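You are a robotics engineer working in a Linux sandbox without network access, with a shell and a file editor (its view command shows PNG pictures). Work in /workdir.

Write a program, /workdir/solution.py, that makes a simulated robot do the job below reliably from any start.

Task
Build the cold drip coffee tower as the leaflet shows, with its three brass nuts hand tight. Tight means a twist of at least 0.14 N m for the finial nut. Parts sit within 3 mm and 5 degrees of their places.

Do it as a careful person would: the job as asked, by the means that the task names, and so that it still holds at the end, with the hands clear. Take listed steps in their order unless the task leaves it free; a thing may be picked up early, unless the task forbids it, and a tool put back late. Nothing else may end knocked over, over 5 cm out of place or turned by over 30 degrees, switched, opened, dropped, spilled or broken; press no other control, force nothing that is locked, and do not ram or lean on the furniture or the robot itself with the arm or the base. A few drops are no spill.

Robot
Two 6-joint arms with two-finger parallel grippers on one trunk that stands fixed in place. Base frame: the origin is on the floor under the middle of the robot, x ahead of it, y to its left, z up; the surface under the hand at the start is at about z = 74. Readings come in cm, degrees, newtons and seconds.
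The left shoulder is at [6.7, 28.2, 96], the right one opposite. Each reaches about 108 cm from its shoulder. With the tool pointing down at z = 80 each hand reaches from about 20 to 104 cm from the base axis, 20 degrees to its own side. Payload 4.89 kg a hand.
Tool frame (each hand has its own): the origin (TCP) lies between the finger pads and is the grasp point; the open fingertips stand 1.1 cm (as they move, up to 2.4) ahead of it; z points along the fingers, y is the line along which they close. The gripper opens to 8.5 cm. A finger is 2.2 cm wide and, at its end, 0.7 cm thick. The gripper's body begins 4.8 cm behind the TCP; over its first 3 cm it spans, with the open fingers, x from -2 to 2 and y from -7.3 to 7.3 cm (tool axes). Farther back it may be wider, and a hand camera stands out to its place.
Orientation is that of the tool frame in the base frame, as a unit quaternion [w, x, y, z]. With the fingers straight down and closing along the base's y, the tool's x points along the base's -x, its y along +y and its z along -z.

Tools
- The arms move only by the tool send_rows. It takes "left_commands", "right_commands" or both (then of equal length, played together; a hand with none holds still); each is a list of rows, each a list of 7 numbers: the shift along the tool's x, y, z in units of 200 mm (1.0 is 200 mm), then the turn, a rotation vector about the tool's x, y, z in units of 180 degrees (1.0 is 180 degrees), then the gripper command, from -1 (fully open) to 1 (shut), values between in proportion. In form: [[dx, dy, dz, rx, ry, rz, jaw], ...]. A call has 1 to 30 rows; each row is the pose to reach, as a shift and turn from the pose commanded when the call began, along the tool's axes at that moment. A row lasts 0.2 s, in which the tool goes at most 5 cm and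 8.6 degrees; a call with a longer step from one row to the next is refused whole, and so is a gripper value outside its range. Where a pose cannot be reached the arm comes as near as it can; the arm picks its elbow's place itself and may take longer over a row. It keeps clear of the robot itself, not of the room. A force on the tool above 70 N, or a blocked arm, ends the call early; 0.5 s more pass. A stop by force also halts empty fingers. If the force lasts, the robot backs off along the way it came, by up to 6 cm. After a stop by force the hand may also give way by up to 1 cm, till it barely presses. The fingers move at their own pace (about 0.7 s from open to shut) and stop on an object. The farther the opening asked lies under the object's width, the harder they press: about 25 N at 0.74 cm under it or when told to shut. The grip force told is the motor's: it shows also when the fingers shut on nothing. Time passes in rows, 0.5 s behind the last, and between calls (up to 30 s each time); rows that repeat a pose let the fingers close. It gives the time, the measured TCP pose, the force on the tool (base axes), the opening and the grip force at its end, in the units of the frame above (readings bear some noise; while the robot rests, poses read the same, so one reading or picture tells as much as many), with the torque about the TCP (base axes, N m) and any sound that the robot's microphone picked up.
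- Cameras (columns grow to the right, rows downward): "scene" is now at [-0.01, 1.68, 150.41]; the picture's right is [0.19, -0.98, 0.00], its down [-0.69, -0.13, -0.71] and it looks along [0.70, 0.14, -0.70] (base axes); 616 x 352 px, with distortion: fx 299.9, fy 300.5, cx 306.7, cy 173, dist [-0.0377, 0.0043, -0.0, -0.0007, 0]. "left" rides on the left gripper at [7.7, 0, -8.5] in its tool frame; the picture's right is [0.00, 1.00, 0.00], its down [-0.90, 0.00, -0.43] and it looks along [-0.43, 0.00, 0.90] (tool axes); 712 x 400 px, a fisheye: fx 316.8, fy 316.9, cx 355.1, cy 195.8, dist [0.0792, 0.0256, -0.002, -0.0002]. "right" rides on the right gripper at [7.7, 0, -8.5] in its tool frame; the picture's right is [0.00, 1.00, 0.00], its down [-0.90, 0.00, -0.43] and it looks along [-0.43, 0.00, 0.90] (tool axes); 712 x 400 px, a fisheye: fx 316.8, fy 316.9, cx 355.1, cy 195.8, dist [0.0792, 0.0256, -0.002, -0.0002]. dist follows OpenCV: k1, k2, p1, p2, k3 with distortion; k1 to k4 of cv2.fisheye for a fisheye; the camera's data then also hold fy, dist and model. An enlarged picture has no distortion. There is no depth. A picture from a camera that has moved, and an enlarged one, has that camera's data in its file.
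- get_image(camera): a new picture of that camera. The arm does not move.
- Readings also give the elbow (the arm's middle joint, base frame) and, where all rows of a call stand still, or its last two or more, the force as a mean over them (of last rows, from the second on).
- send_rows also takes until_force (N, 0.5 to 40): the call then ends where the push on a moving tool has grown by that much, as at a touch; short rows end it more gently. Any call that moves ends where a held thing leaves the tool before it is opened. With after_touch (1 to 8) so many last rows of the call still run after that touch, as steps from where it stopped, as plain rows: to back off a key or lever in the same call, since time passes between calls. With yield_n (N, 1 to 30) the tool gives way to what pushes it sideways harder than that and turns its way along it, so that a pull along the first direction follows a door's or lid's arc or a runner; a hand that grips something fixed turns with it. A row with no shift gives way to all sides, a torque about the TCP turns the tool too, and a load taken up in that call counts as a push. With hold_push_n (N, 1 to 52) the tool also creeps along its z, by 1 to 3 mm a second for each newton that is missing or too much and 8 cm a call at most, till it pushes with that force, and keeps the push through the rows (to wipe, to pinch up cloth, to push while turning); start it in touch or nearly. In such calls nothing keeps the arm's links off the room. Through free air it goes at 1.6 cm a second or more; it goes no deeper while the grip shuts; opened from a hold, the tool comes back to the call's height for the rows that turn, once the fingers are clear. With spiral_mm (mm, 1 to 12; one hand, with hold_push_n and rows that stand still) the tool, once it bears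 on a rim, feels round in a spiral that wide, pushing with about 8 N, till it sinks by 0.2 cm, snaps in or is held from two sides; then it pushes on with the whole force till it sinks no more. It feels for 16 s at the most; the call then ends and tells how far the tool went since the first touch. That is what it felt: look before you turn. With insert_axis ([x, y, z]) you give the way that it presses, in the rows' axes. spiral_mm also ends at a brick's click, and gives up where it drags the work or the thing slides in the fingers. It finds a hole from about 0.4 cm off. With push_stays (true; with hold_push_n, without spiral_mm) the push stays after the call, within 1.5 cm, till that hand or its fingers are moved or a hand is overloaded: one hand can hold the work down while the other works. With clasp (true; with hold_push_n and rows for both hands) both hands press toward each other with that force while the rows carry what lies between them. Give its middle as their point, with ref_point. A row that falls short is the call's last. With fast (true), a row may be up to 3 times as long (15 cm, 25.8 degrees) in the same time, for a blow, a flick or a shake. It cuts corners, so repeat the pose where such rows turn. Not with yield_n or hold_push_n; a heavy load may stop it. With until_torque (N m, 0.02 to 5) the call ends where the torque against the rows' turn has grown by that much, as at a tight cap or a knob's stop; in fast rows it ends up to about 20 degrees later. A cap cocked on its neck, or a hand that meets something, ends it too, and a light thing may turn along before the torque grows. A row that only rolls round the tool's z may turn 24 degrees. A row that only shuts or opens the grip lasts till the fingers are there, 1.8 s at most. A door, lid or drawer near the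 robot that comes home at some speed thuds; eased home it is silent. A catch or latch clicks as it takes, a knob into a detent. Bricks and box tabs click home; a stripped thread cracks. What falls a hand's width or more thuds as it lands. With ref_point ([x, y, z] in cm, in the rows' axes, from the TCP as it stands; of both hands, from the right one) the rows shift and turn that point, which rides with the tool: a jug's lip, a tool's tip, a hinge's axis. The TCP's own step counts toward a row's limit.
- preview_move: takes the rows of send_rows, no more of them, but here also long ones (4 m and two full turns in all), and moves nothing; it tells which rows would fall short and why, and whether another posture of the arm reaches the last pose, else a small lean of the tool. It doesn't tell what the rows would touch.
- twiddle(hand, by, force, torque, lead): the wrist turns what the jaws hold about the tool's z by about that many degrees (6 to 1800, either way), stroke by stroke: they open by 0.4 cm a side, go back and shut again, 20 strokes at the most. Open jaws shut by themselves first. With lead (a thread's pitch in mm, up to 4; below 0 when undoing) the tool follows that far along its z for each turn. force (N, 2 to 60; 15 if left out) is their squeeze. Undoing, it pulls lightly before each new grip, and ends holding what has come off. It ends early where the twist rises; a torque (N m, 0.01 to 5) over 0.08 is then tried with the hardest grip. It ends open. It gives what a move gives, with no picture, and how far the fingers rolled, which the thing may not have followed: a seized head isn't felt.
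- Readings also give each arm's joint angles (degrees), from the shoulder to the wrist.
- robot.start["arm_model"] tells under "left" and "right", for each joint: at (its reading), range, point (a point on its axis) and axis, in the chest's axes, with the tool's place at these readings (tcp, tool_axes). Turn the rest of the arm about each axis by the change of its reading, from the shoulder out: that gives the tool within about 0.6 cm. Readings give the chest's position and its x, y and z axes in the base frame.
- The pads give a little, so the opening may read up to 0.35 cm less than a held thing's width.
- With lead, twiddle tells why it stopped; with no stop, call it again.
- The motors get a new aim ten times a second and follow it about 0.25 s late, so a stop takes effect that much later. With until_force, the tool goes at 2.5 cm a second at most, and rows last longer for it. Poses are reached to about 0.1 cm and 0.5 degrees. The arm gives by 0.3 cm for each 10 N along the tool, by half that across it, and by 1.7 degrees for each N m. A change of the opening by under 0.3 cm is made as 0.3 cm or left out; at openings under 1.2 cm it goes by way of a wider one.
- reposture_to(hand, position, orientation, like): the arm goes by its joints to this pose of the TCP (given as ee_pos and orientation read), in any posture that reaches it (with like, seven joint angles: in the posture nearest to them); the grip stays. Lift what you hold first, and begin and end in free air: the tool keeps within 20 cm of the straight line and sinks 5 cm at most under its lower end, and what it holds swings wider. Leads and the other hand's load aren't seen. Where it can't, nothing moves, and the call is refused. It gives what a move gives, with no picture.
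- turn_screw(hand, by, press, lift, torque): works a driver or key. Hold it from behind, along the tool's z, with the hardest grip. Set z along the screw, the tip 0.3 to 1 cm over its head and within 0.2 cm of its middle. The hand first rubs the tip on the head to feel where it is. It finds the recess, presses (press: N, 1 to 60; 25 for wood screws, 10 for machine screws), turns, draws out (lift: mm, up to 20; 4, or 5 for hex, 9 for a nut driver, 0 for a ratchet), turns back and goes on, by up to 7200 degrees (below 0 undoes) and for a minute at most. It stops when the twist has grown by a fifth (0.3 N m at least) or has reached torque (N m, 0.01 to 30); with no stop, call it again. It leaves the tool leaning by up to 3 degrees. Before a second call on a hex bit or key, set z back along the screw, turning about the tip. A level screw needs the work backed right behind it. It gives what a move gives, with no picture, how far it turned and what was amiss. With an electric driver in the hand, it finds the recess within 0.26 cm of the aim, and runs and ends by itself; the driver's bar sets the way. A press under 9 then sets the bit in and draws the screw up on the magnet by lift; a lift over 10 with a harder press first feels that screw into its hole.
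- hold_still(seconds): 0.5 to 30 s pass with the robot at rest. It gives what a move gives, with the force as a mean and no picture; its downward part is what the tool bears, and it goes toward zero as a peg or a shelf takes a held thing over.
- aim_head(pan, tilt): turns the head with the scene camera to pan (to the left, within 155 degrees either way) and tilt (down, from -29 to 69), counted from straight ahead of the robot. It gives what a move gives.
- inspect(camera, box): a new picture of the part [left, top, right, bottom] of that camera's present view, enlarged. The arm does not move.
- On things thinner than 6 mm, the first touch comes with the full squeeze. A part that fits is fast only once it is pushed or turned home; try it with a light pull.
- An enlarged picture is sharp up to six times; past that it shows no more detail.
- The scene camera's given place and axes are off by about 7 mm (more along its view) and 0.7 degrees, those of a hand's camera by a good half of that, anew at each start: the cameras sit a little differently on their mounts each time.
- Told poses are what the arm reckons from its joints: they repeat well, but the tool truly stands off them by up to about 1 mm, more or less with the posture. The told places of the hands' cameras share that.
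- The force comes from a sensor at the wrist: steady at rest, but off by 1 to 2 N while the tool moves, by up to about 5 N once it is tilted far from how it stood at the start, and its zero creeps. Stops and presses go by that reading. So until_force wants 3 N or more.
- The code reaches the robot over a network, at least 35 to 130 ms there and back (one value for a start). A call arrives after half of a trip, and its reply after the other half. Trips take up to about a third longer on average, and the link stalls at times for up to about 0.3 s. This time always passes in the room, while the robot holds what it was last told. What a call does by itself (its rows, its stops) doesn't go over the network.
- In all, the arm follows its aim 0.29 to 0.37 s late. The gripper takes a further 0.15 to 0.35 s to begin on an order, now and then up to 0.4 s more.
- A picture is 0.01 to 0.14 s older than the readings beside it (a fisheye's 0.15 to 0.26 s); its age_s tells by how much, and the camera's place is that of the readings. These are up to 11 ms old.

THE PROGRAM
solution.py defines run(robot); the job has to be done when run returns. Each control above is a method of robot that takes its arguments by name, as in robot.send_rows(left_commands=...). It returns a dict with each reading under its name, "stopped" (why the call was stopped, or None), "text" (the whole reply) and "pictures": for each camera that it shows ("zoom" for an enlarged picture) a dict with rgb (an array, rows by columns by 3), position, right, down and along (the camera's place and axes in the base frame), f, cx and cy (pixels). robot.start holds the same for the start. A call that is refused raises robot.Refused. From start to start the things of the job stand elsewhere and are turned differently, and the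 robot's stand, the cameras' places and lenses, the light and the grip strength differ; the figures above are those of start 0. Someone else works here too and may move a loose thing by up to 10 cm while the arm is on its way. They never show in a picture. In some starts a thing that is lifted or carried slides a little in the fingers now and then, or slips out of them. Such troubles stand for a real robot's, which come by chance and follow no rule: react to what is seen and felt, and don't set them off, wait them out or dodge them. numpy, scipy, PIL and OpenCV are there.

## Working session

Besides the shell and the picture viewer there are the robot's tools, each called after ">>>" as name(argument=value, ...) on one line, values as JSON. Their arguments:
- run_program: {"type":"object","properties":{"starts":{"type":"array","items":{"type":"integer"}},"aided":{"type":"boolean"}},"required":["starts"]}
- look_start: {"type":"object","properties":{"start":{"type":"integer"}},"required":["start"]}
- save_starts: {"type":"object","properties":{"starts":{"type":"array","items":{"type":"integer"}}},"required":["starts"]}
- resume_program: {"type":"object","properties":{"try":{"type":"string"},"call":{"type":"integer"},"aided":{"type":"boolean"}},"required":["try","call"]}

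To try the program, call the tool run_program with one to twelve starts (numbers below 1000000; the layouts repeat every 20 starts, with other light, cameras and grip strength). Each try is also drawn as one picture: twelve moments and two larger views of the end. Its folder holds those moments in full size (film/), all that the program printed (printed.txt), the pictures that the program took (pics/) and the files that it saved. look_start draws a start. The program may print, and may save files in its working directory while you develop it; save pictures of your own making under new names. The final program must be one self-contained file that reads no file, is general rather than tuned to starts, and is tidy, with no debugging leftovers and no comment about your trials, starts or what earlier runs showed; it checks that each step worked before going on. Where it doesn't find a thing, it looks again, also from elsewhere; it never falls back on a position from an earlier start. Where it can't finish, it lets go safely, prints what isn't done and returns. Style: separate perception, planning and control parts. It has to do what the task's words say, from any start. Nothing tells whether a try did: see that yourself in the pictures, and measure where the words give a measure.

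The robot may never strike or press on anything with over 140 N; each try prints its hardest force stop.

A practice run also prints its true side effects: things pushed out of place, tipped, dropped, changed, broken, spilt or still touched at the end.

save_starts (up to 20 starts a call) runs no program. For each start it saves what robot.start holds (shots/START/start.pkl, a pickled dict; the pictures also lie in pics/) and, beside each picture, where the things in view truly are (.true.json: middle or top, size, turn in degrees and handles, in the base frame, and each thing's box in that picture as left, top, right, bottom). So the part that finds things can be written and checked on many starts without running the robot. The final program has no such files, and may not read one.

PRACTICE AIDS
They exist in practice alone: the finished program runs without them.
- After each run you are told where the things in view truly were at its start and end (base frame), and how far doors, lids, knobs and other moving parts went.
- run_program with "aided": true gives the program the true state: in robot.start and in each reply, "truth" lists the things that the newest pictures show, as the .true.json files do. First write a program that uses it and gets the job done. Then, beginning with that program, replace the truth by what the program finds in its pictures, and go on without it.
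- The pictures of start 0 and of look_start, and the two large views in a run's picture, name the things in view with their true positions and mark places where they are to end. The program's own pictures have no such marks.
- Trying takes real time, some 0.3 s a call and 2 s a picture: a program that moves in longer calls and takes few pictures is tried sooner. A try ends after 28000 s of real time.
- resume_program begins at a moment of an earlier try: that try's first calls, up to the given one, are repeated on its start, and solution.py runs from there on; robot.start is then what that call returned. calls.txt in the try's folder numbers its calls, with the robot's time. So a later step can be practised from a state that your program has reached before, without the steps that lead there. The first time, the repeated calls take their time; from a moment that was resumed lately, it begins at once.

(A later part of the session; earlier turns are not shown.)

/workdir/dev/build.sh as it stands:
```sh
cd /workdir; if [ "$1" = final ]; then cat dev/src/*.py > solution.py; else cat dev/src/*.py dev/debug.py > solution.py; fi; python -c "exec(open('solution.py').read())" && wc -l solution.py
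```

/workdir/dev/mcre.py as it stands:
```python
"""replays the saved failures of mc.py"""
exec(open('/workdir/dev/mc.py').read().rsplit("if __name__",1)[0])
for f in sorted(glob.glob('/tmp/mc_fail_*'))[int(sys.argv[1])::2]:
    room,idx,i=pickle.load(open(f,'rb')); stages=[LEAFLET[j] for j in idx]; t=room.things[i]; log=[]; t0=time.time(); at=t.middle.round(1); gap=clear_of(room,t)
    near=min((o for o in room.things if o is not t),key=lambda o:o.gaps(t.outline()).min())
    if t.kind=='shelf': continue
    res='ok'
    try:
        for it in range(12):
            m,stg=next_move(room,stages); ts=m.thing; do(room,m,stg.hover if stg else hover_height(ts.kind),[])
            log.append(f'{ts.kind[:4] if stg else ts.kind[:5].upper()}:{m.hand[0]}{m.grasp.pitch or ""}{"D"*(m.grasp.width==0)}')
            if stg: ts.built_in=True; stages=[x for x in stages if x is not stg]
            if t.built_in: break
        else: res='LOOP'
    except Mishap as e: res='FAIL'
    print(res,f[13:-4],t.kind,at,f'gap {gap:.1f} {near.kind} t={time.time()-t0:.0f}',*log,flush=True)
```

```bash
cd /workdir; bash dev/build.sh; cat dev/simall.sh; cat dev/mc.py; cat dev/mcre.sh; (bash dev/simall.sh > /tmp/all.txt 2>&1 &) 
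```

```text
2576 solution.py
export OMP_NUM_THREADS=1 OPENBLAS_NUM_THREADS=1; cd /workdir; (python dev/simplan.py 0 1 2 3 4 5 6 7 8 9 > /tmp/p0.txt 2>&1 & python dev/simplan.py 10 11 12 13 14 15 16 17 18 19 > /tmp/p1.txt 2>&1; wait); cat /tmp/p0.txt /tmp/p1.txt
"""offline: drop or move the part under way, and see whether the planner still fits it.  mc.py SEED COUNT layouts..."""
exec(open('/workdir/dev/simplan.py').read().split("if __name__")[0])
import os
def rest_cells(tm,shelf):
    p=carry(inverse(level(shelf.pose)@SHELF_MIDDLE),tm.points); x,y=np.abs(p[...,0]),np.abs(p[...,1])
    return (y<5.4)&(np.abs(x-3.7)<0.65)|(x<3.7)&(y<0.65)
def states(s):
    f=f'/tmp/mc_states_{s}.pkl'
    if os.path.exists(f): return pickle.load(open(f,'rb'))
    room=room_of(s); foot=room.of_kind('foot')[0]; log=[]; out=[]
    for it in range(20):
        tow=plan_tow(room,foot)
        if tow is None: break
        if tow.in_the_way:
            m=freeing_move(room,tow.in_the_way[0],keep_off=tow.path); do(room,m,hover_height(m.thing.kind),log)
        else: foot.pose=tow.path[min(10,len(tow.path)-1)]
    foot.built_in=True; stages=list(LEAFLET)
    while stages:
        m,st=next_move(room,stages); hover=st.hover if st else hover_height(m.thing.kind); t=m.thing
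        car=carry(inverse(m.grasp.tool),thinned(SHAPES[t.kind].edges,80)[:,:3]); lifted=shift(z=first_lift(t.kind))@m.taking
        legs=room.imagined([t]).route(m.hand,way_out(m,lifted),m.over_seat(hover),m.grasp.width,car)
        rows=np.array([m.taking,lifted]+[p for leg in legs or [] for p in paced(leg,4)])@inverse(m.grasp.tool)
        out.append(pickle.dumps((room,[LEAFLET.index(x) for x in stages],room.things.index(t),rows)))
        do(room,m,hover,log)
        if st: m.thing.built_in=True; stages=[x for x in stages if x is not st]
    pickle.dump(out,open(f,'wb')); return out
def clear_of(room,t):
    pts=np.r_[t.outline(150),carry(t.pose,thinned(SHAPES[t.kind].faces,80)[:,:3])]
    g=min(min(o.gaps(pts).min(),t.gaps(o.outline(200)).min()) for o in room.things if o is not t)
    low=pts[pts[:,2]<TABLE_Z+1.4]
    return min(g,room.table.read(room.table.from_clutter,low).min()-0.25 if len(low) else 9,room.table.read(room.table.inside,pts).min()-0.5)
def trial(s,rng):
    st=states(s); k=rng.integers(len(st)); room,idx,i,rows=pickle.loads(st[k]); stages=[LEAFLET[j] for j in idx]; t=room.things[i]
    if t.kind=='shelf' and t.pose[2,3]>74.4: _add(room.table,t)
    mode='move' if rng.random()<0.3 and t.kind not in COLUMNS else 'drop'; start=t.pose
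    for it in range(300):
        if mode=='move':
            a=rng.uniform(0,7); t.pose=shift(*(rng.uniform(4,10)*np.array([np.cos(a),np.sin(a)])))@start
            if t.kind=='shelf': t.pose=shift(*t.pose[:2,3],TABLE_Z)@turn(z=yaw_of(t.pose))
            if clear_of(room,t)>1.5 and t.pose[0,3]<108: break
        else:
            p=place_of(rows[rng.integers(len(rows))]); lying=t.kind in TUMBLED_TILTS and rng.random()<(0.9 if t.kind in (*COLUMNS,'nut') else 0.5)
            d=rng.normal(0,1+0.12*(p[2]-74)+0.03*it,2)
            t.pose=shift(p[0]+d[0],p[1]+d[1],TABLE_Z)@turn(z=rng.uniform(0,360))@(tilted(t.kind,rng.choice(TUMBLED_TILTS[t.kind])) if lying else np.eye(4))
            if clear_of(room,t)>0:
                if lying and t.kind not in COLUMNS and 80<tilt_of(t.pose)<100:
                    way=np.cross(t.pose[:3,2],UP)*rng.choice([-1,1])*0.15
                    for _ in range(int(rng.exponential(6)/0.15)):
                        old=t.pose; t.pose=shift(*way)@t.pose
                        if clear_of(room,t)<0 or t.middle[0]>104: t.pose=old; break
                break
    else: return
    room.extend_to(t); at=t.middle.round(1); gap=clear_of(room,t); ly=t.lying; blob=pickle.dumps((room,idx,i)); log=[]; t0=time.time()
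    near=min((o for o in room.things if o is not t),key=lambda o:o.gaps(t.outline()).min())
    res='ok'
    try:
        for it in range(12):
            m,stg=next_move(room,stages); ts=m.thing; do(room,m,stg.hover if stg else hover_height(ts.kind),[])
            log.append(f'{ts.kind[:4] if stg else ts.kind[:5].upper()}:{m.hand[0]}{m.grasp.pitch or ""}')
            if stg: ts.built_in=True; stages=[x for x in stages if x is not stg]
            if t.built_in: break
        else: res='LOOP'
    except Mishap as e: res='FAIL'
    name=f'{s}_{k}_{rng.integers(9999)}'
    if res!='ok': open(f'/tmp/mc_fail_{name}.pkl','wb').write(blob)
    print(res,name,mode,t.kind,'lying'*ly,at,f'gap {gap:.1f} {near.kind if near.gaps(Thing(t.kind,pickle.loads(blob)[0].things[i].pose).outline()).min()<gap+0.8 else "-"} t={time.time()-t0:.0f}',*log,flush=True)
def _add(tm,t):
    tm.clutter|=rest_cells(tm,t); tm.from_clutter=tm.distances(tm.clutter)
TableMap.add_clutter=_add
if __name__=='__main__':
    rng=np.random.default_rng(int(sys.argv[1]))
    for s in sys.argv[3:]:
        for _ in range(int(sys.argv[2])): trial(int(s),rng)
export OMP_NUM_THREADS=1 OPENBLAS_NUM_THREADS=1; cd /workdir
timeout 570 python dev/mcre.py 0 > /tmp/mc1.txt 2>&1 & timeout 570 python dev/mcre.py 1 > /tmp/mc2.txt 2>&1; wait
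cat /tmp/mc1.txt /tmp/mc2.txt | cut -d' ' -f1 | sort | uniq -c; grep -hv "^ok" /tmp/mc1.txt /tmp/mc2.txt | cut -c1-150
```

```bash
cd /workdir; cat dev/src/00_head.py dev/src/10_models.py
```

```text
"""Builds the cold drip coffee tower in the order of its leaflet.

Parts of this file: geometry, part models, perception, planning, control, the job.
Lengths are in cm, angles in degrees, and a pose is a 4 x 4 matrix in the base frame.
"""
import copy
import itertools
import math
from collections import Counter
from dataclasses import dataclass, replace
from functools import cached_property

import cv2
import numpy as np
from scipy.integrate import cumulative_trapezoid
from scipy.optimize import linear_sum_assignment
from scipy.spatial.transform import Rotation

# ======================================================================================
# Geometry
# ======================================================================================

HANDS = ("left", "right")
TABLE_Z = 74.0
UP = np.array([0.0, 0.0, 1.0])


def shift(x=0.0, y=0.0, z=0.0):
    pose = np.eye(4)
    pose[:3, 3] = x, y, z
    return pose


def turn(x=0.0, y=0.0, z=0.0):
    """The pose that turns by this rotation vector."""
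    pose = np.eye(4)
    pose[:3, :3] = cv2.Rodrigues(np.radians([x, y, z]))[0]
    return pose


def turns(axis, degrees):
    """A stack of poses that turn about one axis (0, 1 or 2)."""
    angles = np.radians(degrees)
    poses = np.zeros(np.shape(angles) + (4, 4)) + np.eye(4)
    i, j = (axis + 1) % 3, (axis + 2) % 3
    poses[..., i, i] = poses[..., j, j] = np.cos(angles)
    poses[..., j, i], poses[..., i, j] = np.sin(angles), -np.sin(angles)
    return poses


def shifts(axis, lengths):
    """A stack of poses that shift along one axis."""
    poses = np.zeros(np.shape(lengths) + (4, 4)) + np.eye(4)
    poses[..., axis, 3] = lengths
    return poses


def combined(*stacks):
    """Every product of one pose from each stack."""
    poses = np.eye(4)[None]
    for stack in stacks:
        poses = (poses[:, None] @ stack).reshape(-1, 4, 4)
    return poses


def step(values):
    """The pose made of three shifts and a rotation vector."""
    return shift(*values[:3]) @ turn(*values[3:])


def step_values(pose):
    return np.r_[pose[:3, 3], Rotation.from_matrix(pose[:3, :3]).as_rotvec(degrees=True)]


def between(a, b, share):
    return a @ step(share * step_values(inverse(a) @ b))


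def inverse(pose):
    return np.linalg.inv(pose)


def carry(pose, points):
    """Points of a frame, given in the frame that holds its pose (or its stack of poses)."""
    return points @ np.swapaxes(pose[..., :3, :3], -1, -2) + pose[..., None, :3, 3]


def place_of(pose):
    return pose[..., :3, 3]


def yaw_of(pose):
    return math.degrees(math.atan2(pose[1, 0], pose[0, 0]))


def tilt_of(pose):
    return math.degrees(math.acos(np.clip(pose[2, 2], -1, 1)))


def angle_between(a, b):
    return float(np.linalg.norm(step_values(inverse(a) @ b)[3:]))


def level(pose):
    """The upright pose at the same place and yaw."""
    return shift(*place_of(pose)) @ turn(z=yaw_of(pose))


def apart(a, b):
    """The level distance between two poses."""
    return float(np.linalg.norm(a[:2, 3] - b[:2, 3]))


def unit(vectors):
    return vectors / np.maximum(np.linalg.norm(vectors, axis=-1, keepdims=True), 1e-9)


def thinned(rows, count):
    return rows[np.linspace(0, len(rows) - 1, min(count, len(rows))).astype(int)]


def first_of(options):
    """The first of some options that isn't None."""
    return next(filter(None, options), None)


def lattice(*axes):
    """Every row of one value from each axis."""
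    return np.stack(np.meshgrid(*axes, indexing="ij"), -1).reshape(-1, len(axes))


def from_to(first, last):
    return np.linspace(first, last, abs(last - first) + 1).round().astype(int)


def either_way(reach, pace):
    return np.arange(-round(reach / pace), round(reach / pace) + 1) * pace


def pointing_down(yaw=0.0, pitch=0.0):
    """Tool turn: fingers down, leaning by pitch toward the heading yaw, camera behind them."""
    return turn(z=yaw) @ turn(y=180 - pitch)


class Mishap(Exception):
    """The job can't go on."""


class Setback(Exception):
    """A step didn't go as planned, but may be planned anew once the thing concerned is found."""

    def __init__(self, what, thing=None):
        super().__init__(what)
        self.thing = thing


# ======================================================================================
# Part models
# ======================================================================================

TABLE, BLACK, WALNUT, BEECH, BRASS, AMBER, GLASS, STEEL, CHINA = range(9)


class Shape:
    """What a camera can see of a solid: points on its edges and faces, and its triangles.

    An edge row holds a point, the edge's direction, the normals of its two faces and
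    whether it is sharp. A face row holds a point, its normal, its material and its area.
    """

    def __init__(self, edges=(), faces=(), triangles=()):
        self.edges = np.array(edges, float).reshape(-1, 13)
        self.faces = np.array(faces, float).reshape(-1, 8)
        self.triangles = np.array(triangles, float).reshape(-1, 3, 3)

    def __add__(self, other):
        return Shape(np.r_[self.edges, other.edges], np.r_[self.faces, other.faces],
                     np.r_[self.triangles, other.triangles])

    def at(self, pose):
        edges, faces, rot = self.edges.copy(), self.faces.copy(), pose[:3, :3]
        edges[:, :12] = (edges[:, :12].reshape(-1, 3) @ rot.T).reshape(-1, 12)
        faces[:, :6] = (faces[:, :6].reshape(-1, 3) @ rot.T).reshape(-1, 6)
        edges[:, :3] += place_of(pose)
        faces[:, :3] += place_of(pose)
        return Shape(edges, faces, carry(pose, self.triangles))


def spread(a, b, spacing):
    count = max(1, round(np.linalg.norm(b - a) / spacing))
    return [a + (b - a) * (k + 0.5) / count for k in range(count)]


def edge_rows(a, b, first, second, sharp=True, spacing=0.3):
    return [np.r_[point, unit(b - a), first, second, sharp] for point in spread(a, b, spacing)]


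def swept(rings, material, smooth):
    """The skin over a stack of closed rings of corners, listed from the underside on."""
    edges, faces, triangles, see_through = [], [], [], material in (GLASS, AMBER)
    lower, upper = rings[:-1], rings[1:]
    lower_next, upper_next = np.roll(lower, -1, 1), np.roll(upper, -1, 1)
    normals = unit(np.cross(upper_next - lower, upper - lower_next))
    for i, j in np.ndindex(normals.shape[:2]):
        a, b, c, d, normal = lower[i, j], lower_next[i, j], upper_next[i, j], upper[i, j], normals[i, j]
        if i and j % max(1, round(0.2 / max(np.linalg.norm(b - a), 0.02))) == 0:
            before = -normal if see_through else normals[i - 1, j]
            edges += edge_rows(a, b, before, normal, before @ normal < 0.95)
        if abs(normal[2]) < 0.95:
            edges += edge_rows(a, d, normals[i, j - 1], normal, not smooth)
        if not see_through:
            triangles += [(a, b, c), (a, c, d)]
        if not smooth or j % 2:
            lines = spread(np.r_[a, b], np.r_[d, c], 1.0)
            for line in lines:
                points = spread(line[:3], line[3:], 0.8)
                area = np.linalg.norm(line[3:] - line[:3]) * np.linalg.norm(d - a) * (1 + smooth)
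                faces += [np.r_[p, normal, material, area / len(lines) / len(points)] for p in points]
    return Shape(edges, faces, triangles)


def ring(radius, z, count=40):
    angles = np.linspace(0, 2 * np.pi, count, endpoint=False)
    return np.c_[radius * np.cos(angles), radius * np.sin(angles), np.full(count, z)]


def lathe(profile, material):
    """A round body from its outline of (radius, height) corners."""
    return swept(np.array([ring(radius, z) for radius, z in profile]), material, True)


def block(width, depth, profile, material):
    """A square-cornered body from its outline of (inset, height) corners, closed at both ends."""
    signs = np.array([[1, -1], [1, 1], [-1, 1], [-1, -1]])
    halves = [(0, 0, profile[0][1])] + [(width / 2 - e, depth / 2 - e, z) for e, z in profile]
    halves.append((0, 0, profile[-1][1]))
    rings = [np.c_[signs * (x, y), np.full(4, z)] for x, y, z in halves]
    return swept(np.array(rings), material, False)


def slab(width, depth, low, high, material):
    return block(width, depth, [(0, low), (0, high)], material)


def drawn(corners, normals):
    """A closed line on a surface: the rim of a hole, a groove, the edge of a mesh."""
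    return Shape([row for a, b, normal in zip(corners, np.roll(corners, -1, 0), normals)
                  for row in edge_rows(a, b, normal, normal)])


def circle(radius, z, on_top=True):
    return drawn(ring(radius, z), [UP] * 40 if on_top else ring(1, 0))


def rectangle(x0, y0, x1, y1, z=0.0):
    return drawn(np.array([(x0, y0, z), (x1, y0, z), (x1, y1, z), (x0, y1, z)]), [UP] * 4)


def tenon(low, high, material):
    return block(1.0, 1.0, [(0, low), (0, high - 0.25), (0.11, high)], material)


def total(shapes):
    return sum(shapes, Shape())


# The foot and the shelves have their origin on the tower's axis; the columns stand round it.
POSTS = [shift(0, 6.25), shift(-5.41, -3.125), shift(5.41, -3.125)]
FOOT_MIDDLE, SHELF_MIDDLE = shift(y=0.98), shift(y=1.55)
RACK_SEATS = [("long column" if y > 0 else "studded column", shift(x, y, 1.0))
              for y in (3.0, -3.0) for x in (-5.2, 0.0, 5.2)]


def foot_shape():
    arc = [(0.19 * (1 - math.sin(a)), 0.19 * (1 - math.cos(a))) for a in np.radians(np.arange(0, 91, 15))]
    outline = [(inset, 0.42 + rise) for inset, rise in arc] + [(inset, 2 - rise) for inset, rise in arc[::-1]]
    corners = np.array([(7.96, -7.26, 1.94), (7.96, 7.26, 1.94), (-7.96, 7.26, 1.94), (-7.96, -7.26, 1.94)])
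    plate = (block(16, 14.6, outline, BLACK) + drawn(corners, ring(1, 0, 4) - 0.1 * UP)).at(FOOT_MIDDLE)
    rim = lathe([(4.19, 2), (4.18, 2), (4.18, 2.42), (4.1, 2.5), (3.94, 2.3), (3.94, 2), (3.93, 2)], BRASS)
    return plate + rim + total(tenon(2, 3.5, BRASS).at(post) for post in POSTS)


def shelf_shape():
    shape = slab(14.4, 13, 0, 1.2, WALNUT).at(SHELF_MIDDLE)
    shape.faces = shape.faces[np.hypot(shape.faces[:, 0], shape.faces[:, 1]) > 2.3]
    return shape + circle(2.07, 1.2) + total(rectangle(-0.59, -0.59, 0.59, 0.59, 1.2).at(post) for post in POSTS)


SHAPES = {
    "foot": foot_shape(),
    "shelf": shelf_shape(),
    "long column": slab(2, 2, 0, 11.8, WALNUT) + tenon(11.8, 14.5, WALNUT),
    "studded column": (slab(2, 2, 0, 10, WALNUT) + tenon(10, 11.2, BRASS)
                       + lathe([(0.3, 11.2), (0.3, 12.3), (0.22, 12.4), (0, 12.4)], BRASS)),
    "carafe": (lathe([(0, 0), (3.8, 0.05), (3.8, 3), (2.38, 5.95)], GLASS)
               + lathe([(2.38, 7.3), (2.38, 7.95), (2.05, 7.95), (2.05, 7.3)], GLASS)
               + lathe([(2.38, 5.95), (2.6, 5.95), (2.6, 7.3), (2.38, 7.3), (2.38, 5.95)], BEECH)),
    "funnel": lathe([(0, 0), (1.85, 0), (1.97, 0.12), (1.97, 0.9), (2.7, 0.9), (2.7, 2), (2.4, 2),
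                     (0.5, 0.9), (0.5, 0)], CHINA),
    "filter holder": lathe([(0, 0), (1.82, 0), (1.97, 0.15), (1.97, 1.5), (3, 1.55), (3, 3.08), (2.77, 3.1),
                            (2.65, 2.98), (2.65, 1.9), (0.4, 1.9), (0.3, 1.4)], BLACK) + circle(3.01, 1.9, False),
    "filter disc": lathe([(0, 0), (2.47, 0), (2.57, 0.1), (2.57, 0.3), (2.47, 0.4), (0.6, 0.4), (0.6, 2.1),
                          (0.5, 2.2), (0, 2.2)], STEEL) + circle(2.2, 0.4),
    "barrel": lathe([(2.3, 0), (2.6, 0), (2.6, 5.78), (2.3, 5.78), (2.3, 0), (2.6, 0)], AMBER),
    "spreader": lathe([(0, 0), (2.1, 0), (2.2, 0.1), (2.2, 0.7), (2.7, 0.75), (2.7, 1.68), (2.48, 1.7),
                       (2.4, 1.62), (2.4, 1), (0.5, 1), (0.4, 0.6)], STEEL) + circle(2.71, 1, False),
    "nut": (lathe([(0, 0), (1.08, 0.02), (1.08, 1.4), (1.06, 1.7), (1, 1.9), (0.695, 2.38), (0, 2.6)], BRASS)
            + circle(1.095, 1.4, False)),
    "valve": lathe([(0, 0), (1.82, 0), (1.97, 0.15), (1.97, 1.4), (2.5, 1.45), (2.5, 1.78), (2.25, 1.8),
                    (2.25, 3.38), (2, 3.4), (1.89, 3.3), (1.89, 1.8), (0.3, 1.8), (0.2, 1.4)], BRASS),
    "water glass": lathe([(0, 0), (1.78, 0), (1.78, 1.8), (2.95, 2.95), (2.95, 9), (2.64, 9), (2.64, 2.95)], GLASS),
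    "lid": (lathe([(0, 0), (2.4, 0), (2.52, 0.12), (2.52, 0.8), (2.85, 0.8), (2.95, 0.9), (2.95, 1.3),
                   (2.85, 1.4), (0, 1.4)], WALNUT) + lathe([(0.8, 1.4), (0.8, 2.6), (0.6, 2.8), (0, 2.8)], BRASS)),
}
SHAPES["rack"] = slab(15.6, 11, 0, 1, BEECH)
SHAPES["full rack"] = SHAPES["rack"] + total(SHAPES[kind].at(seat) for kind, seat in RACK_SEATS)


CAMERA_PLACE = np.array([7.7, 0.0, -8.5])
WIDE_OPEN = 8.5


def finger_reach(opening):
    """How far the fingertips stand ahead of the TCP."""
    return float(np.interp(opening, [2.0, 3.4, 5.3, 6.5, 8.5], [2.45, 2.4, 2.1, 1.9, 1.1]))


def finger_spheres(opening):
    """Spheres (x, y, z, radius) that fill the finger on the tool's +y side and its links."""
    pad, tip = opening / 2, finger_reach(opening)
    end = [(x, pad + 0.38, tip - 0.38, 0.38) for x in (-0.72, 0, 0.72)]
    shaft = [(x, pad + 0.7, tip - back, 0.72) for x in (-0.5, 0.5) for back in (1.2, 1.9, 2.6, 3.3)]
    links = np.linspace((0, pad + 1.6, tip - 5.2, 1.6), (0, 5.2, -7.8, 2.0), 4)
    return np.array(end + shaft + list(links))


def hand_spheres(opening):
    """Spheres that fill the gripper, its camera and its mount, in the tool's frame."""
    finger = finger_spheres(opening)
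    body = [(0, -2, -6.8, 2.1), (0, 2, -6.8, 2.1), (-3.6, 0, -10, 2.2), (5, 0, -11, 1.8), (8.1, 0, -9.8, 2.2),
            (0, 0, -12.5, 4.3), (0, 0, -16.5, 4.3), (0, 0, -20.5, 4.5)]
    return np.r_[finger, finger * (1, -1, 1, 1), body]
```

```bash
cd /workdir; cat dev/src/15_solids.py dev/src/40_arm.py dev/src/45_room.py
```

```text
def box(width, depth, low, high, at=np.eye(4), bore=-99.0):
    """A solid: its frame, its half sizes, its corner radius, its heights and the radius of its bore."""
    return at, (width / 2, depth / 2, 0.0, low, high, bore)


def drum(radius, low, high, bore=-99.0):
    return np.eye(4), (0.0, 0.0, radius, low, high, bore)


SOLIDS = {
    "full rack": [box(15.6, 11, 0, 1)],
    "rack": [box(15.6, 11, 0, 1)] + [box(0.9, 0.9, 0, 1.5, seat) for _, seat in RACK_SEATS],
    "foot": [box(16, 14.6, 0, 2, FOOT_MIDDLE), drum(4.2, 2, 2.5)] + [box(1, 1, 2, 3.5, post) for post in POSTS],
    "shelf": [box(14.4, 13, 0, 1.2, SHELF_MIDDLE, bore=2.07)],
    "long column": [box(2, 2, 0, 11.8), box(1, 1, 11.8, 14.5)],
    "studded column": [box(2, 2, 0, 10), box(1, 1, 10, 11.2), drum(0.3, 11.2, 12.4)],
    "carafe": [drum(3.8, 0, 3.8), drum(3.3, 3.8, 5), drum(2.6, 5, 8)],
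    "funnel": [drum(2.7, 0, 2)],
    "filter holder": [drum(3, 0, 1.9), drum(3, 1.9, 3.1, bore=2.65)],
    "filter disc": [drum(2.57, 0, 0.4), drum(0.6, 0.4, 2.2)],
    "barrel": [drum(2.6, 0, 5.8)],
    "spreader": [drum(2.7, 0, 1.7)],
    "nut": [drum(1.1, 0, 2.6)],
    "valve": [drum(2.5, 0, 1.8), drum(2.25, 1.8, 3.4)],
    "water glass": [drum(2.95, 0, 9)],
    "lid": [drum(2.95, 0, 1.4), drum(0.8, 1.4, 2.8)],
}
COLUMNS = ("long column", "studded column")
ANGULAR = ("foot", "shelf", "rack", "full rack", *COLUMNS)
FLAT_TOPS = {"foot": 2.0, "shelf": 1.2, "rack": 1.0}
# The parts that are taller than wide lie on their side when they fall. The flat ones turn over, or rest on two rims.
TALL = (*COLUMNS, "nut", "barrel", "water glass", "carafe")
TUMBLED_TILTS = {**dict.fromkeys(TALL, (90,)), "water glass": (90, 180), "funnel": (180,), "spreader": (180,),
                 "filter holder": (55, 90, 180), "valve": (67, 99, 180), "filter disc": (137,), "lid": (148,)}


def height_of(kind):
    return max(size[4] for _, size in SOLIDS[kind])


def radius_of(kind):
    return max(math.hypot(size[0], size[1]) + size[2] + apart(at, np.eye(4)) for at, size in SOLIDS[kind])


def lowest_point(kind, pose):
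    points = carry(pose, SHAPES[kind].edges[:, :3])
    return points[points[:, 2].argmin()]


def tilted(kind, tilt):
    """The pose of a part that rests at a tilt, with its middle above the origin."""
    pose = turn(y=tilt) @ shift(z=-height_of(kind) / 2)
    return shift(z=-lowest_point(kind, pose)[2]) @ pose


def landing(kind, pose):
    """Where a part ends that is let go in a pose: one that stands tipped on its rim falls upright."""
    if not 10 < tilt_of(pose) < 80:
        return pose
    return shift(*(lowest_point(kind, pose) - (radius_of(kind) + 0.2) * unit(pose[:3, 2] * (1, 1, 0))))


@dataclass(eq=False)
class Thing:
    kind: str
    pose: np.ndarray
    score: float = 1.0
    built_in: bool = False
    tight: bool = False
    leans: bool = False

    @property
    def middle(self):
        return place_of(self.pose @ shift(z=height_of(self.kind) / 2))

    @property
    def lying(self):
        return tilt_of(self.pose) > 45

    @property
    def footing(self):
        """The upright pose under its middle, on whatever bears it."""
        return shift(*self.middle[:2], lowest_point(self.kind, self.pose)[2])

    @property
    def shows_its_yaw(self):
        return 45 < tilt_of(self.pose) < 170 or self.kind in ANGULAR

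    def yaws(self, notch):
        """The turns about the vertical, so far apart, that make a difference to it."""
        return turns(2, np.arange(0, 360, notch if self.shows_its_yaw else 360))

    def nudged(self, xs, ys, yaws):
        """Its poses once it is shifted on the level and turned about its middle."""
        middle = shift(*self.middle)
        return shifts(0, xs) @ shifts(1, ys) @ middle @ turns(2, yaws) @ inverse(middle) @ self.pose

    def gaps(self, points, level=False):
        """How far points lie outside the thing, or outside its footprint if level."""
        if level and self.lying:
            return self.gaps(points * (1, 1, 0) + self.middle * UP)
        gaps = np.full(points.shape[:-1], np.inf)
        local = carry(inverse(self.pose), points)
        for at, (half_x, half_y, radius, low, high, bore) in SOLIDS[self.kind]:
            x, y, z = np.moveaxis(carry(inverse(at), local), -1, 0)
            x, y = np.abs(x) - half_x, np.abs(y) - half_y
            side = np.hypot(np.maximum(x, 0), np.maximum(y, 0)) + np.minimum(np.maximum(x, y), 0) - radius
            if not level:
                side = np.maximum(side, bore - np.hypot(local[..., 0], local[..., 1]))
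                end = np.maximum(low - z, z - high)
                side = np.hypot(np.maximum(side, 0), np.maximum(end, 0)) + np.minimum(np.maximum(side, end), 0)
            gaps = np.minimum(gaps, side)
        return gaps

    def outline(self, count=60):
        """Points spread over the thing's edges."""
        return carry(self.pose, thinned(SHAPES[self.kind].edges, count)[:, :3])


# ======================================================================================
# Planning
# ======================================================================================

class Arm:
    """One arm with its elbow up. Its angles are heading, lean, elbow, wrist pitch, swing and roll."""

    UPPER, FORE, OFFSET, WRIST, HAND, RADIUS = 42.5, 39.2, 13.33, 10.0, 24.2, 5.7
    LOW = np.array([-75, -40, 9, -100, -65, -172])
    HIGH = np.array([75, 105, 150, 60, 65, 172])
    STEPS = np.array([1.5, 1.5, 2, 4, 4, 8])

    def __init__(self, start, hand):
        self.inward = -1 if hand == "left" else 1
        shoulder = np.array(start["arm_model"][hand]["point"][0]) @ np.array(start["chest axes"])
        self.base = shift(*(shoulder + start["chest position"]))

    def angles(self, tools):
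        """The angles for tool poses; NaN where a pose is out of reach."""
        wrist = place_of(tools) - self.HAND * tools[..., :3, 2] - place_of(self.base)
        with np.errstate(invalid="ignore"):
            out = np.sqrt(wrist[..., 0] ** 2 + wrist[..., 1] ** 2 - self.OFFSET ** 2)
            heading = np.arctan2(wrist[..., 1], wrist[..., 0]) - np.arctan2(self.inward * self.OFFSET, out)
            local = turns(2, -np.degrees(heading)) @ tools
            pitch = np.arctan2(-local[..., 0, 2], -local[..., 2, 2])
            swing = np.arcsin(np.clip(local[..., 1, 2], -1, 1))
            roll = np.arctan2(-local[..., 1, 0], local[..., 1, 1])
            x, z = out - self.WRIST * np.cos(pitch), wrist[..., 2] + self.WRIST * np.sin(pitch)
            elbow = np.arccos((x * x + z * z - self.UPPER ** 2 - self.FORE ** 2) / (2 * self.UPPER * self.FORE))
            lean = np.arctan2(x, z) - np.arctan2(self.FORE * np.sin(elbow), self.UPPER + self.FORE * np.cos(elbow))
        return np.degrees(np.stack([heading, lean, elbow, pitch, swing, roll], -1))

    def allows(self, angles):
        return ((angles >= self.LOW) & (angles <= self.HIGH)).all(-1)

    def joints(self, angles):
        """The places of the elbow and of the wrist's three joints."""
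        heading, lean, elbow, pitch = np.moveaxis(np.radians(angles[..., :4]), -1, 0)
        zero = np.zeros_like(heading)
        first = self.UPPER * np.stack([np.sin(lean), zero, np.cos(lean)], -1)
        second = first + self.FORE * np.stack([np.sin(lean + elbow), zero, np.cos(lean + elbow)], -1)
        third = second + [0, self.inward * self.OFFSET, 0]
        fourth = third + self.WRIST * np.stack([np.cos(pitch), zero, -np.sin(pitch)], -1)
        return carry(self.base @ turns(2, angles[..., 0]), np.stack([first, second, third, fourth], -2))

    def tools(self, angles):
        poses = (turns(2, angles[..., 0]) @ turns(1, angles[..., 3]) @ turns(0, angles[..., 4])
                 @ turns(2, angles[..., 5]) @ pointing_down())
        poses[..., :3, 3] = self.joints(angles)[..., 3, :] + self.HAND * poses[..., :3, 2]
        return poses

    def reaches(self, tools):
        return self.allows(self.angles(tools))

    def link_points(self, angles):
        """The middles of spheres, all of the links' radius, that fill the forearm and the wrist's housings."""
        elbow, first, second, third = np.moveaxis(self.joints(angles), -2, 0)
        links = ((elbow, first, (0.2, 0.35, 0.5, 0.6, 0.7, 0.8, 0.9)), (first, second, (-0.17, 0.17, 0.55)),
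                 (second, third, (-0.22, 0.25, 1)))
        return np.stack([start + (end - start) * share for start, end, shares in links for share in shares], -2)

    def sweep(self, start, goal):
        """Tool poses, a finger's width apart, along the way on which every joint turns evenly."""
        first, last = self.angles(start), self.angles(goal)
        return self.tools(np.linspace(first, last, int(np.nan_to_num(np.abs(last - first) / self.STEPS).max()) + 2))

    def at_heights(self, tools, heights):
        """Each tool pose at each height, drawn toward the shoulder as far as that takes."""
        poses = np.repeat(tools[:, None], len(heights), 1)
        poses[..., 2, 3] = heights
        far = np.ones(poses.shape[:2], bool)
        for _ in range(60):
            far[far] = ~(self.angles(poses[far])[:, 2] >= self.LOW[2])
            poses[far, :2, 3] += 0.5 * unit((place_of(self.base) - place_of(poses[far]))[:, :2])
        return poses


HOMES = {"left": shift(45, 50, 110) @ pointing_down(), "right": shift(45, -50, 110) @ pointing_down()}
CEILING = TABLE_Z + 60
BLOCKED = 1e6


class Room:
    """All that an arm has to keep clear of, and the tool poses at which picking or placing has failed."""

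    def __init__(self, arms):
        self.arms, self.things, self.table, self.back, self.failures = arms, [], None, None, []
        self.ys = np.arange(-80.0, 100.0)

    def furnish(self, things, table):
        self.things = [part for thing in things for part in parts_of(thing)]
        self.table, self.back = table, np.full(len(self.ys), 98.0)
        for thing in things:
            self.extend_to(thing)

    def extend_to(self, thing):
        """Behind the farthest parts stands the leaflet; that side counts as a slope."""
        x, y, _ = thing.outline().T
        aside = np.maximum(np.maximum(y.min() - self.ys, self.ys - y.max()) - 6, 0)
        self.back = np.maximum(self.back, x.max() + 2.5 - aside)

    def of_kind(self, kind, built_in=False):
        return [thing for thing in self.things if thing.kind == kind and thing.built_in == built_in]

    def loose_parts(self):
        return [thing for thing in self.things if not thing.built_in and thing.kind not in ("foot", "rack")]

    def imagined(self, without=(), added=()):
        room = copy.copy(self)
        room.things = [thing for thing in self.things if thing not in without] + list(added)
        return room

    def gaps(self, hand, tools, opening, carried=None, target=None):
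        """The free room round each sphere of an arm, its hand and the points that it carries."""
        arm, other = self.arms[hand], HANDS[hand == "left"]
        local = hand_spheres(opening)
        if carried is not None:
            local = np.r_[local, np.c_[carried, np.full(len(carried), 0.1)]]
        links = arm.link_points(arm.angles(tools))
        points = np.concatenate([carry(tools, local[:, :3]), links], -2)
        radii = np.r_[local[:, 3], np.full(links.shape[-2], Arm.RADIUS)]
        x, y, z = np.moveaxis(points - UP * TABLE_Z, -1, 0)
        gaps = np.minimum(z, 0.87 * (np.interp(y, self.ys, self.back) + 0.55 * z - x))
        gaps = np.minimum(gaps, self.table.gaps(points))
        for centre in self.arms[other].link_points(self.arms[other].angles(HOMES[other]))[4::2]:
            gaps = np.minimum(gaps, np.linalg.norm(points - centre, axis=-1) - Arm.RADIUS - 4)
        for thing in self.things:
            bulk = math.hypot(radius_of(thing.kind), height_of(thing.kind) / 2)
            near = np.linalg.norm(points - thing.middle, axis=-1) < bulk + radii + 4
            if near.any():
                doubt = 0 if thing.built_in or thing is target else 0.3
                gaps[near] = np.minimum(gaps[near], thing.gaps(points[near]) - doubt)
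        return gaps - radii

    def effort(self, hand, tools, opening, target=None):
        """A cost for each row of tool poses; infinite if one is out of reach or touches something."""
        angles = self.arms[hand].angles(tools)
        possible = self.arms[hand].allows(angles).all(-1)
        costs = np.full(possible.shape, np.inf)
        if possible.any():
            gaps = self.gaps(hand, tools[possible], opening, target=target).min(1)
            heading, _, elbow, _, swing, roll = np.moveaxis(np.abs(angles[possible]).max(1), -1, 0)
            strain = (heading / 60) ** 2 + (swing / 45) ** 2 + (roll / 170) ** 2
            strain += np.maximum(35 - angles[possible][..., 2].min(1), 0) / 10
            tight = (np.maximum(1.6 - gaps, 0) ** 2).sum(1) * 0.4
            costs[possible] = np.where(gaps.min(1) > 0.08, strain + tight, np.inf)
        return costs + 4 * sum(alike(tools[:, 0], failure) for failure in self.failures)

    def route(self, hand, start, goal, opening, carried=None):
        """Legs of tool poses, plumb and level by turns, that lead from start to goal; None if all are blocked.

        A load is carried low, and an empty hand passes above the loose parts.
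        """
        arm, ends = self.arms[hand], (start[2, 3], goal[2, 3])
        heights = np.unique(np.r_[np.arange(min(ends), CEILING, 2.0), ends])
        grid, (first, last) = arm.at_heights(arm.sweep(start, goal), heights), np.searchsorted(heights, ends)
        grid[0, first], grid[-1, last] = start, goal
        gaps = self.gaps(hand, grid, opening, carried)
        least = np.minimum(np.minimum(gaps[0, first], gaps[-1, last]), 0.1) - 0.05
        nearness = np.where((gaps > least).all(-1), 3 * (np.maximum(2.5 - gaps, 0) ** 2).sum(-1), BLOCKED)
        above = heights - TABLE_Z
        habit = 0.5 * np.maximum(14 - above, 0) if carried is None else 0.15 * above
        across = cumulative_trapezoid(1 + 3 * nearness + habit, axis=0, initial=0)
        upward = cumulative_trapezoid(1 + nearness, heights / 2, axis=1, initial=0)
        # The way is level at one height up to some step, and at a second height from there on.
        k, a, b = np.ix_(*(range(size) for size in (len(grid), len(heights), len(heights))))
        costs = (abs(upward[0, a] - upward[0, first]) + across[k, a] + abs(upward[k, b] - upward[k, a])
                 + across[-1, b] - across[k, b] + abs(upward[-1, last] - upward[-1, b])
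                 + 3 * (a != first) + 6 * (a != b) + 3 * (b != last) + 1e-4 * k)
        if not costs.min() < BLOCKED / 100:
            return None
        k, a, b = np.unravel_index(costs.argmin(), costs.shape)
        corners = [(0, first), (0, a), (k, a), (k, b), (len(grid) - 1, b), (len(grid) - 1, last)]
        return [grid[from_to(here[0], there[0]), from_to(here[1], there[1])]
                for here, there in zip(corners, corners[1:]) if here != there]

    def outlooks(self, hand, points, distance, screens=NO_SCREENS):
        """Free tool poses from which a hand's camera sees some points past its open fingers."""
        stand_off = turn(y=-12) @ shift(z=-distance) @ turn(y=12) @ shift(*-CAMERA_PLACE)
        tools = np.array([shift(*points.mean(0)) @ pointing_down(yaw, pitch) @ stand_off
                          for pitch in (-12, 8, 28, 45) for yaw in range(0, 360, 30)])
        tools = tools[carry(tools, hand_spheres(WIDE_OPEN)[:, :3])[..., 2].min(1) > TABLE_Z + 12]
        return [tool for tool in tools if self.is_free(hand, tool)
                and hidden(points, place_of(tool @ shift(*CAMERA_PLACE)), screens).mean() < 0.5]

    def is_free(self, hand, tool):
        return self.arms[hand].reaches(tool) and self.gaps(hand, tool[None], WIDE_OPEN).min() > 2.5


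def diverse(tools, count):
    """So many of the tool poses, turned as differently as can be."""
    chosen, tools = tools[:1], np.array(tools)
    while len(chosen) < min(count, len(tools)):
        nearness = np.max([np.einsum("nij,ij->n", tools[:, :3, :3], tool[:3, :3]) for tool in chosen], 0)
        chosen.append(tools[nearness.argmin()])
    return chosen
```

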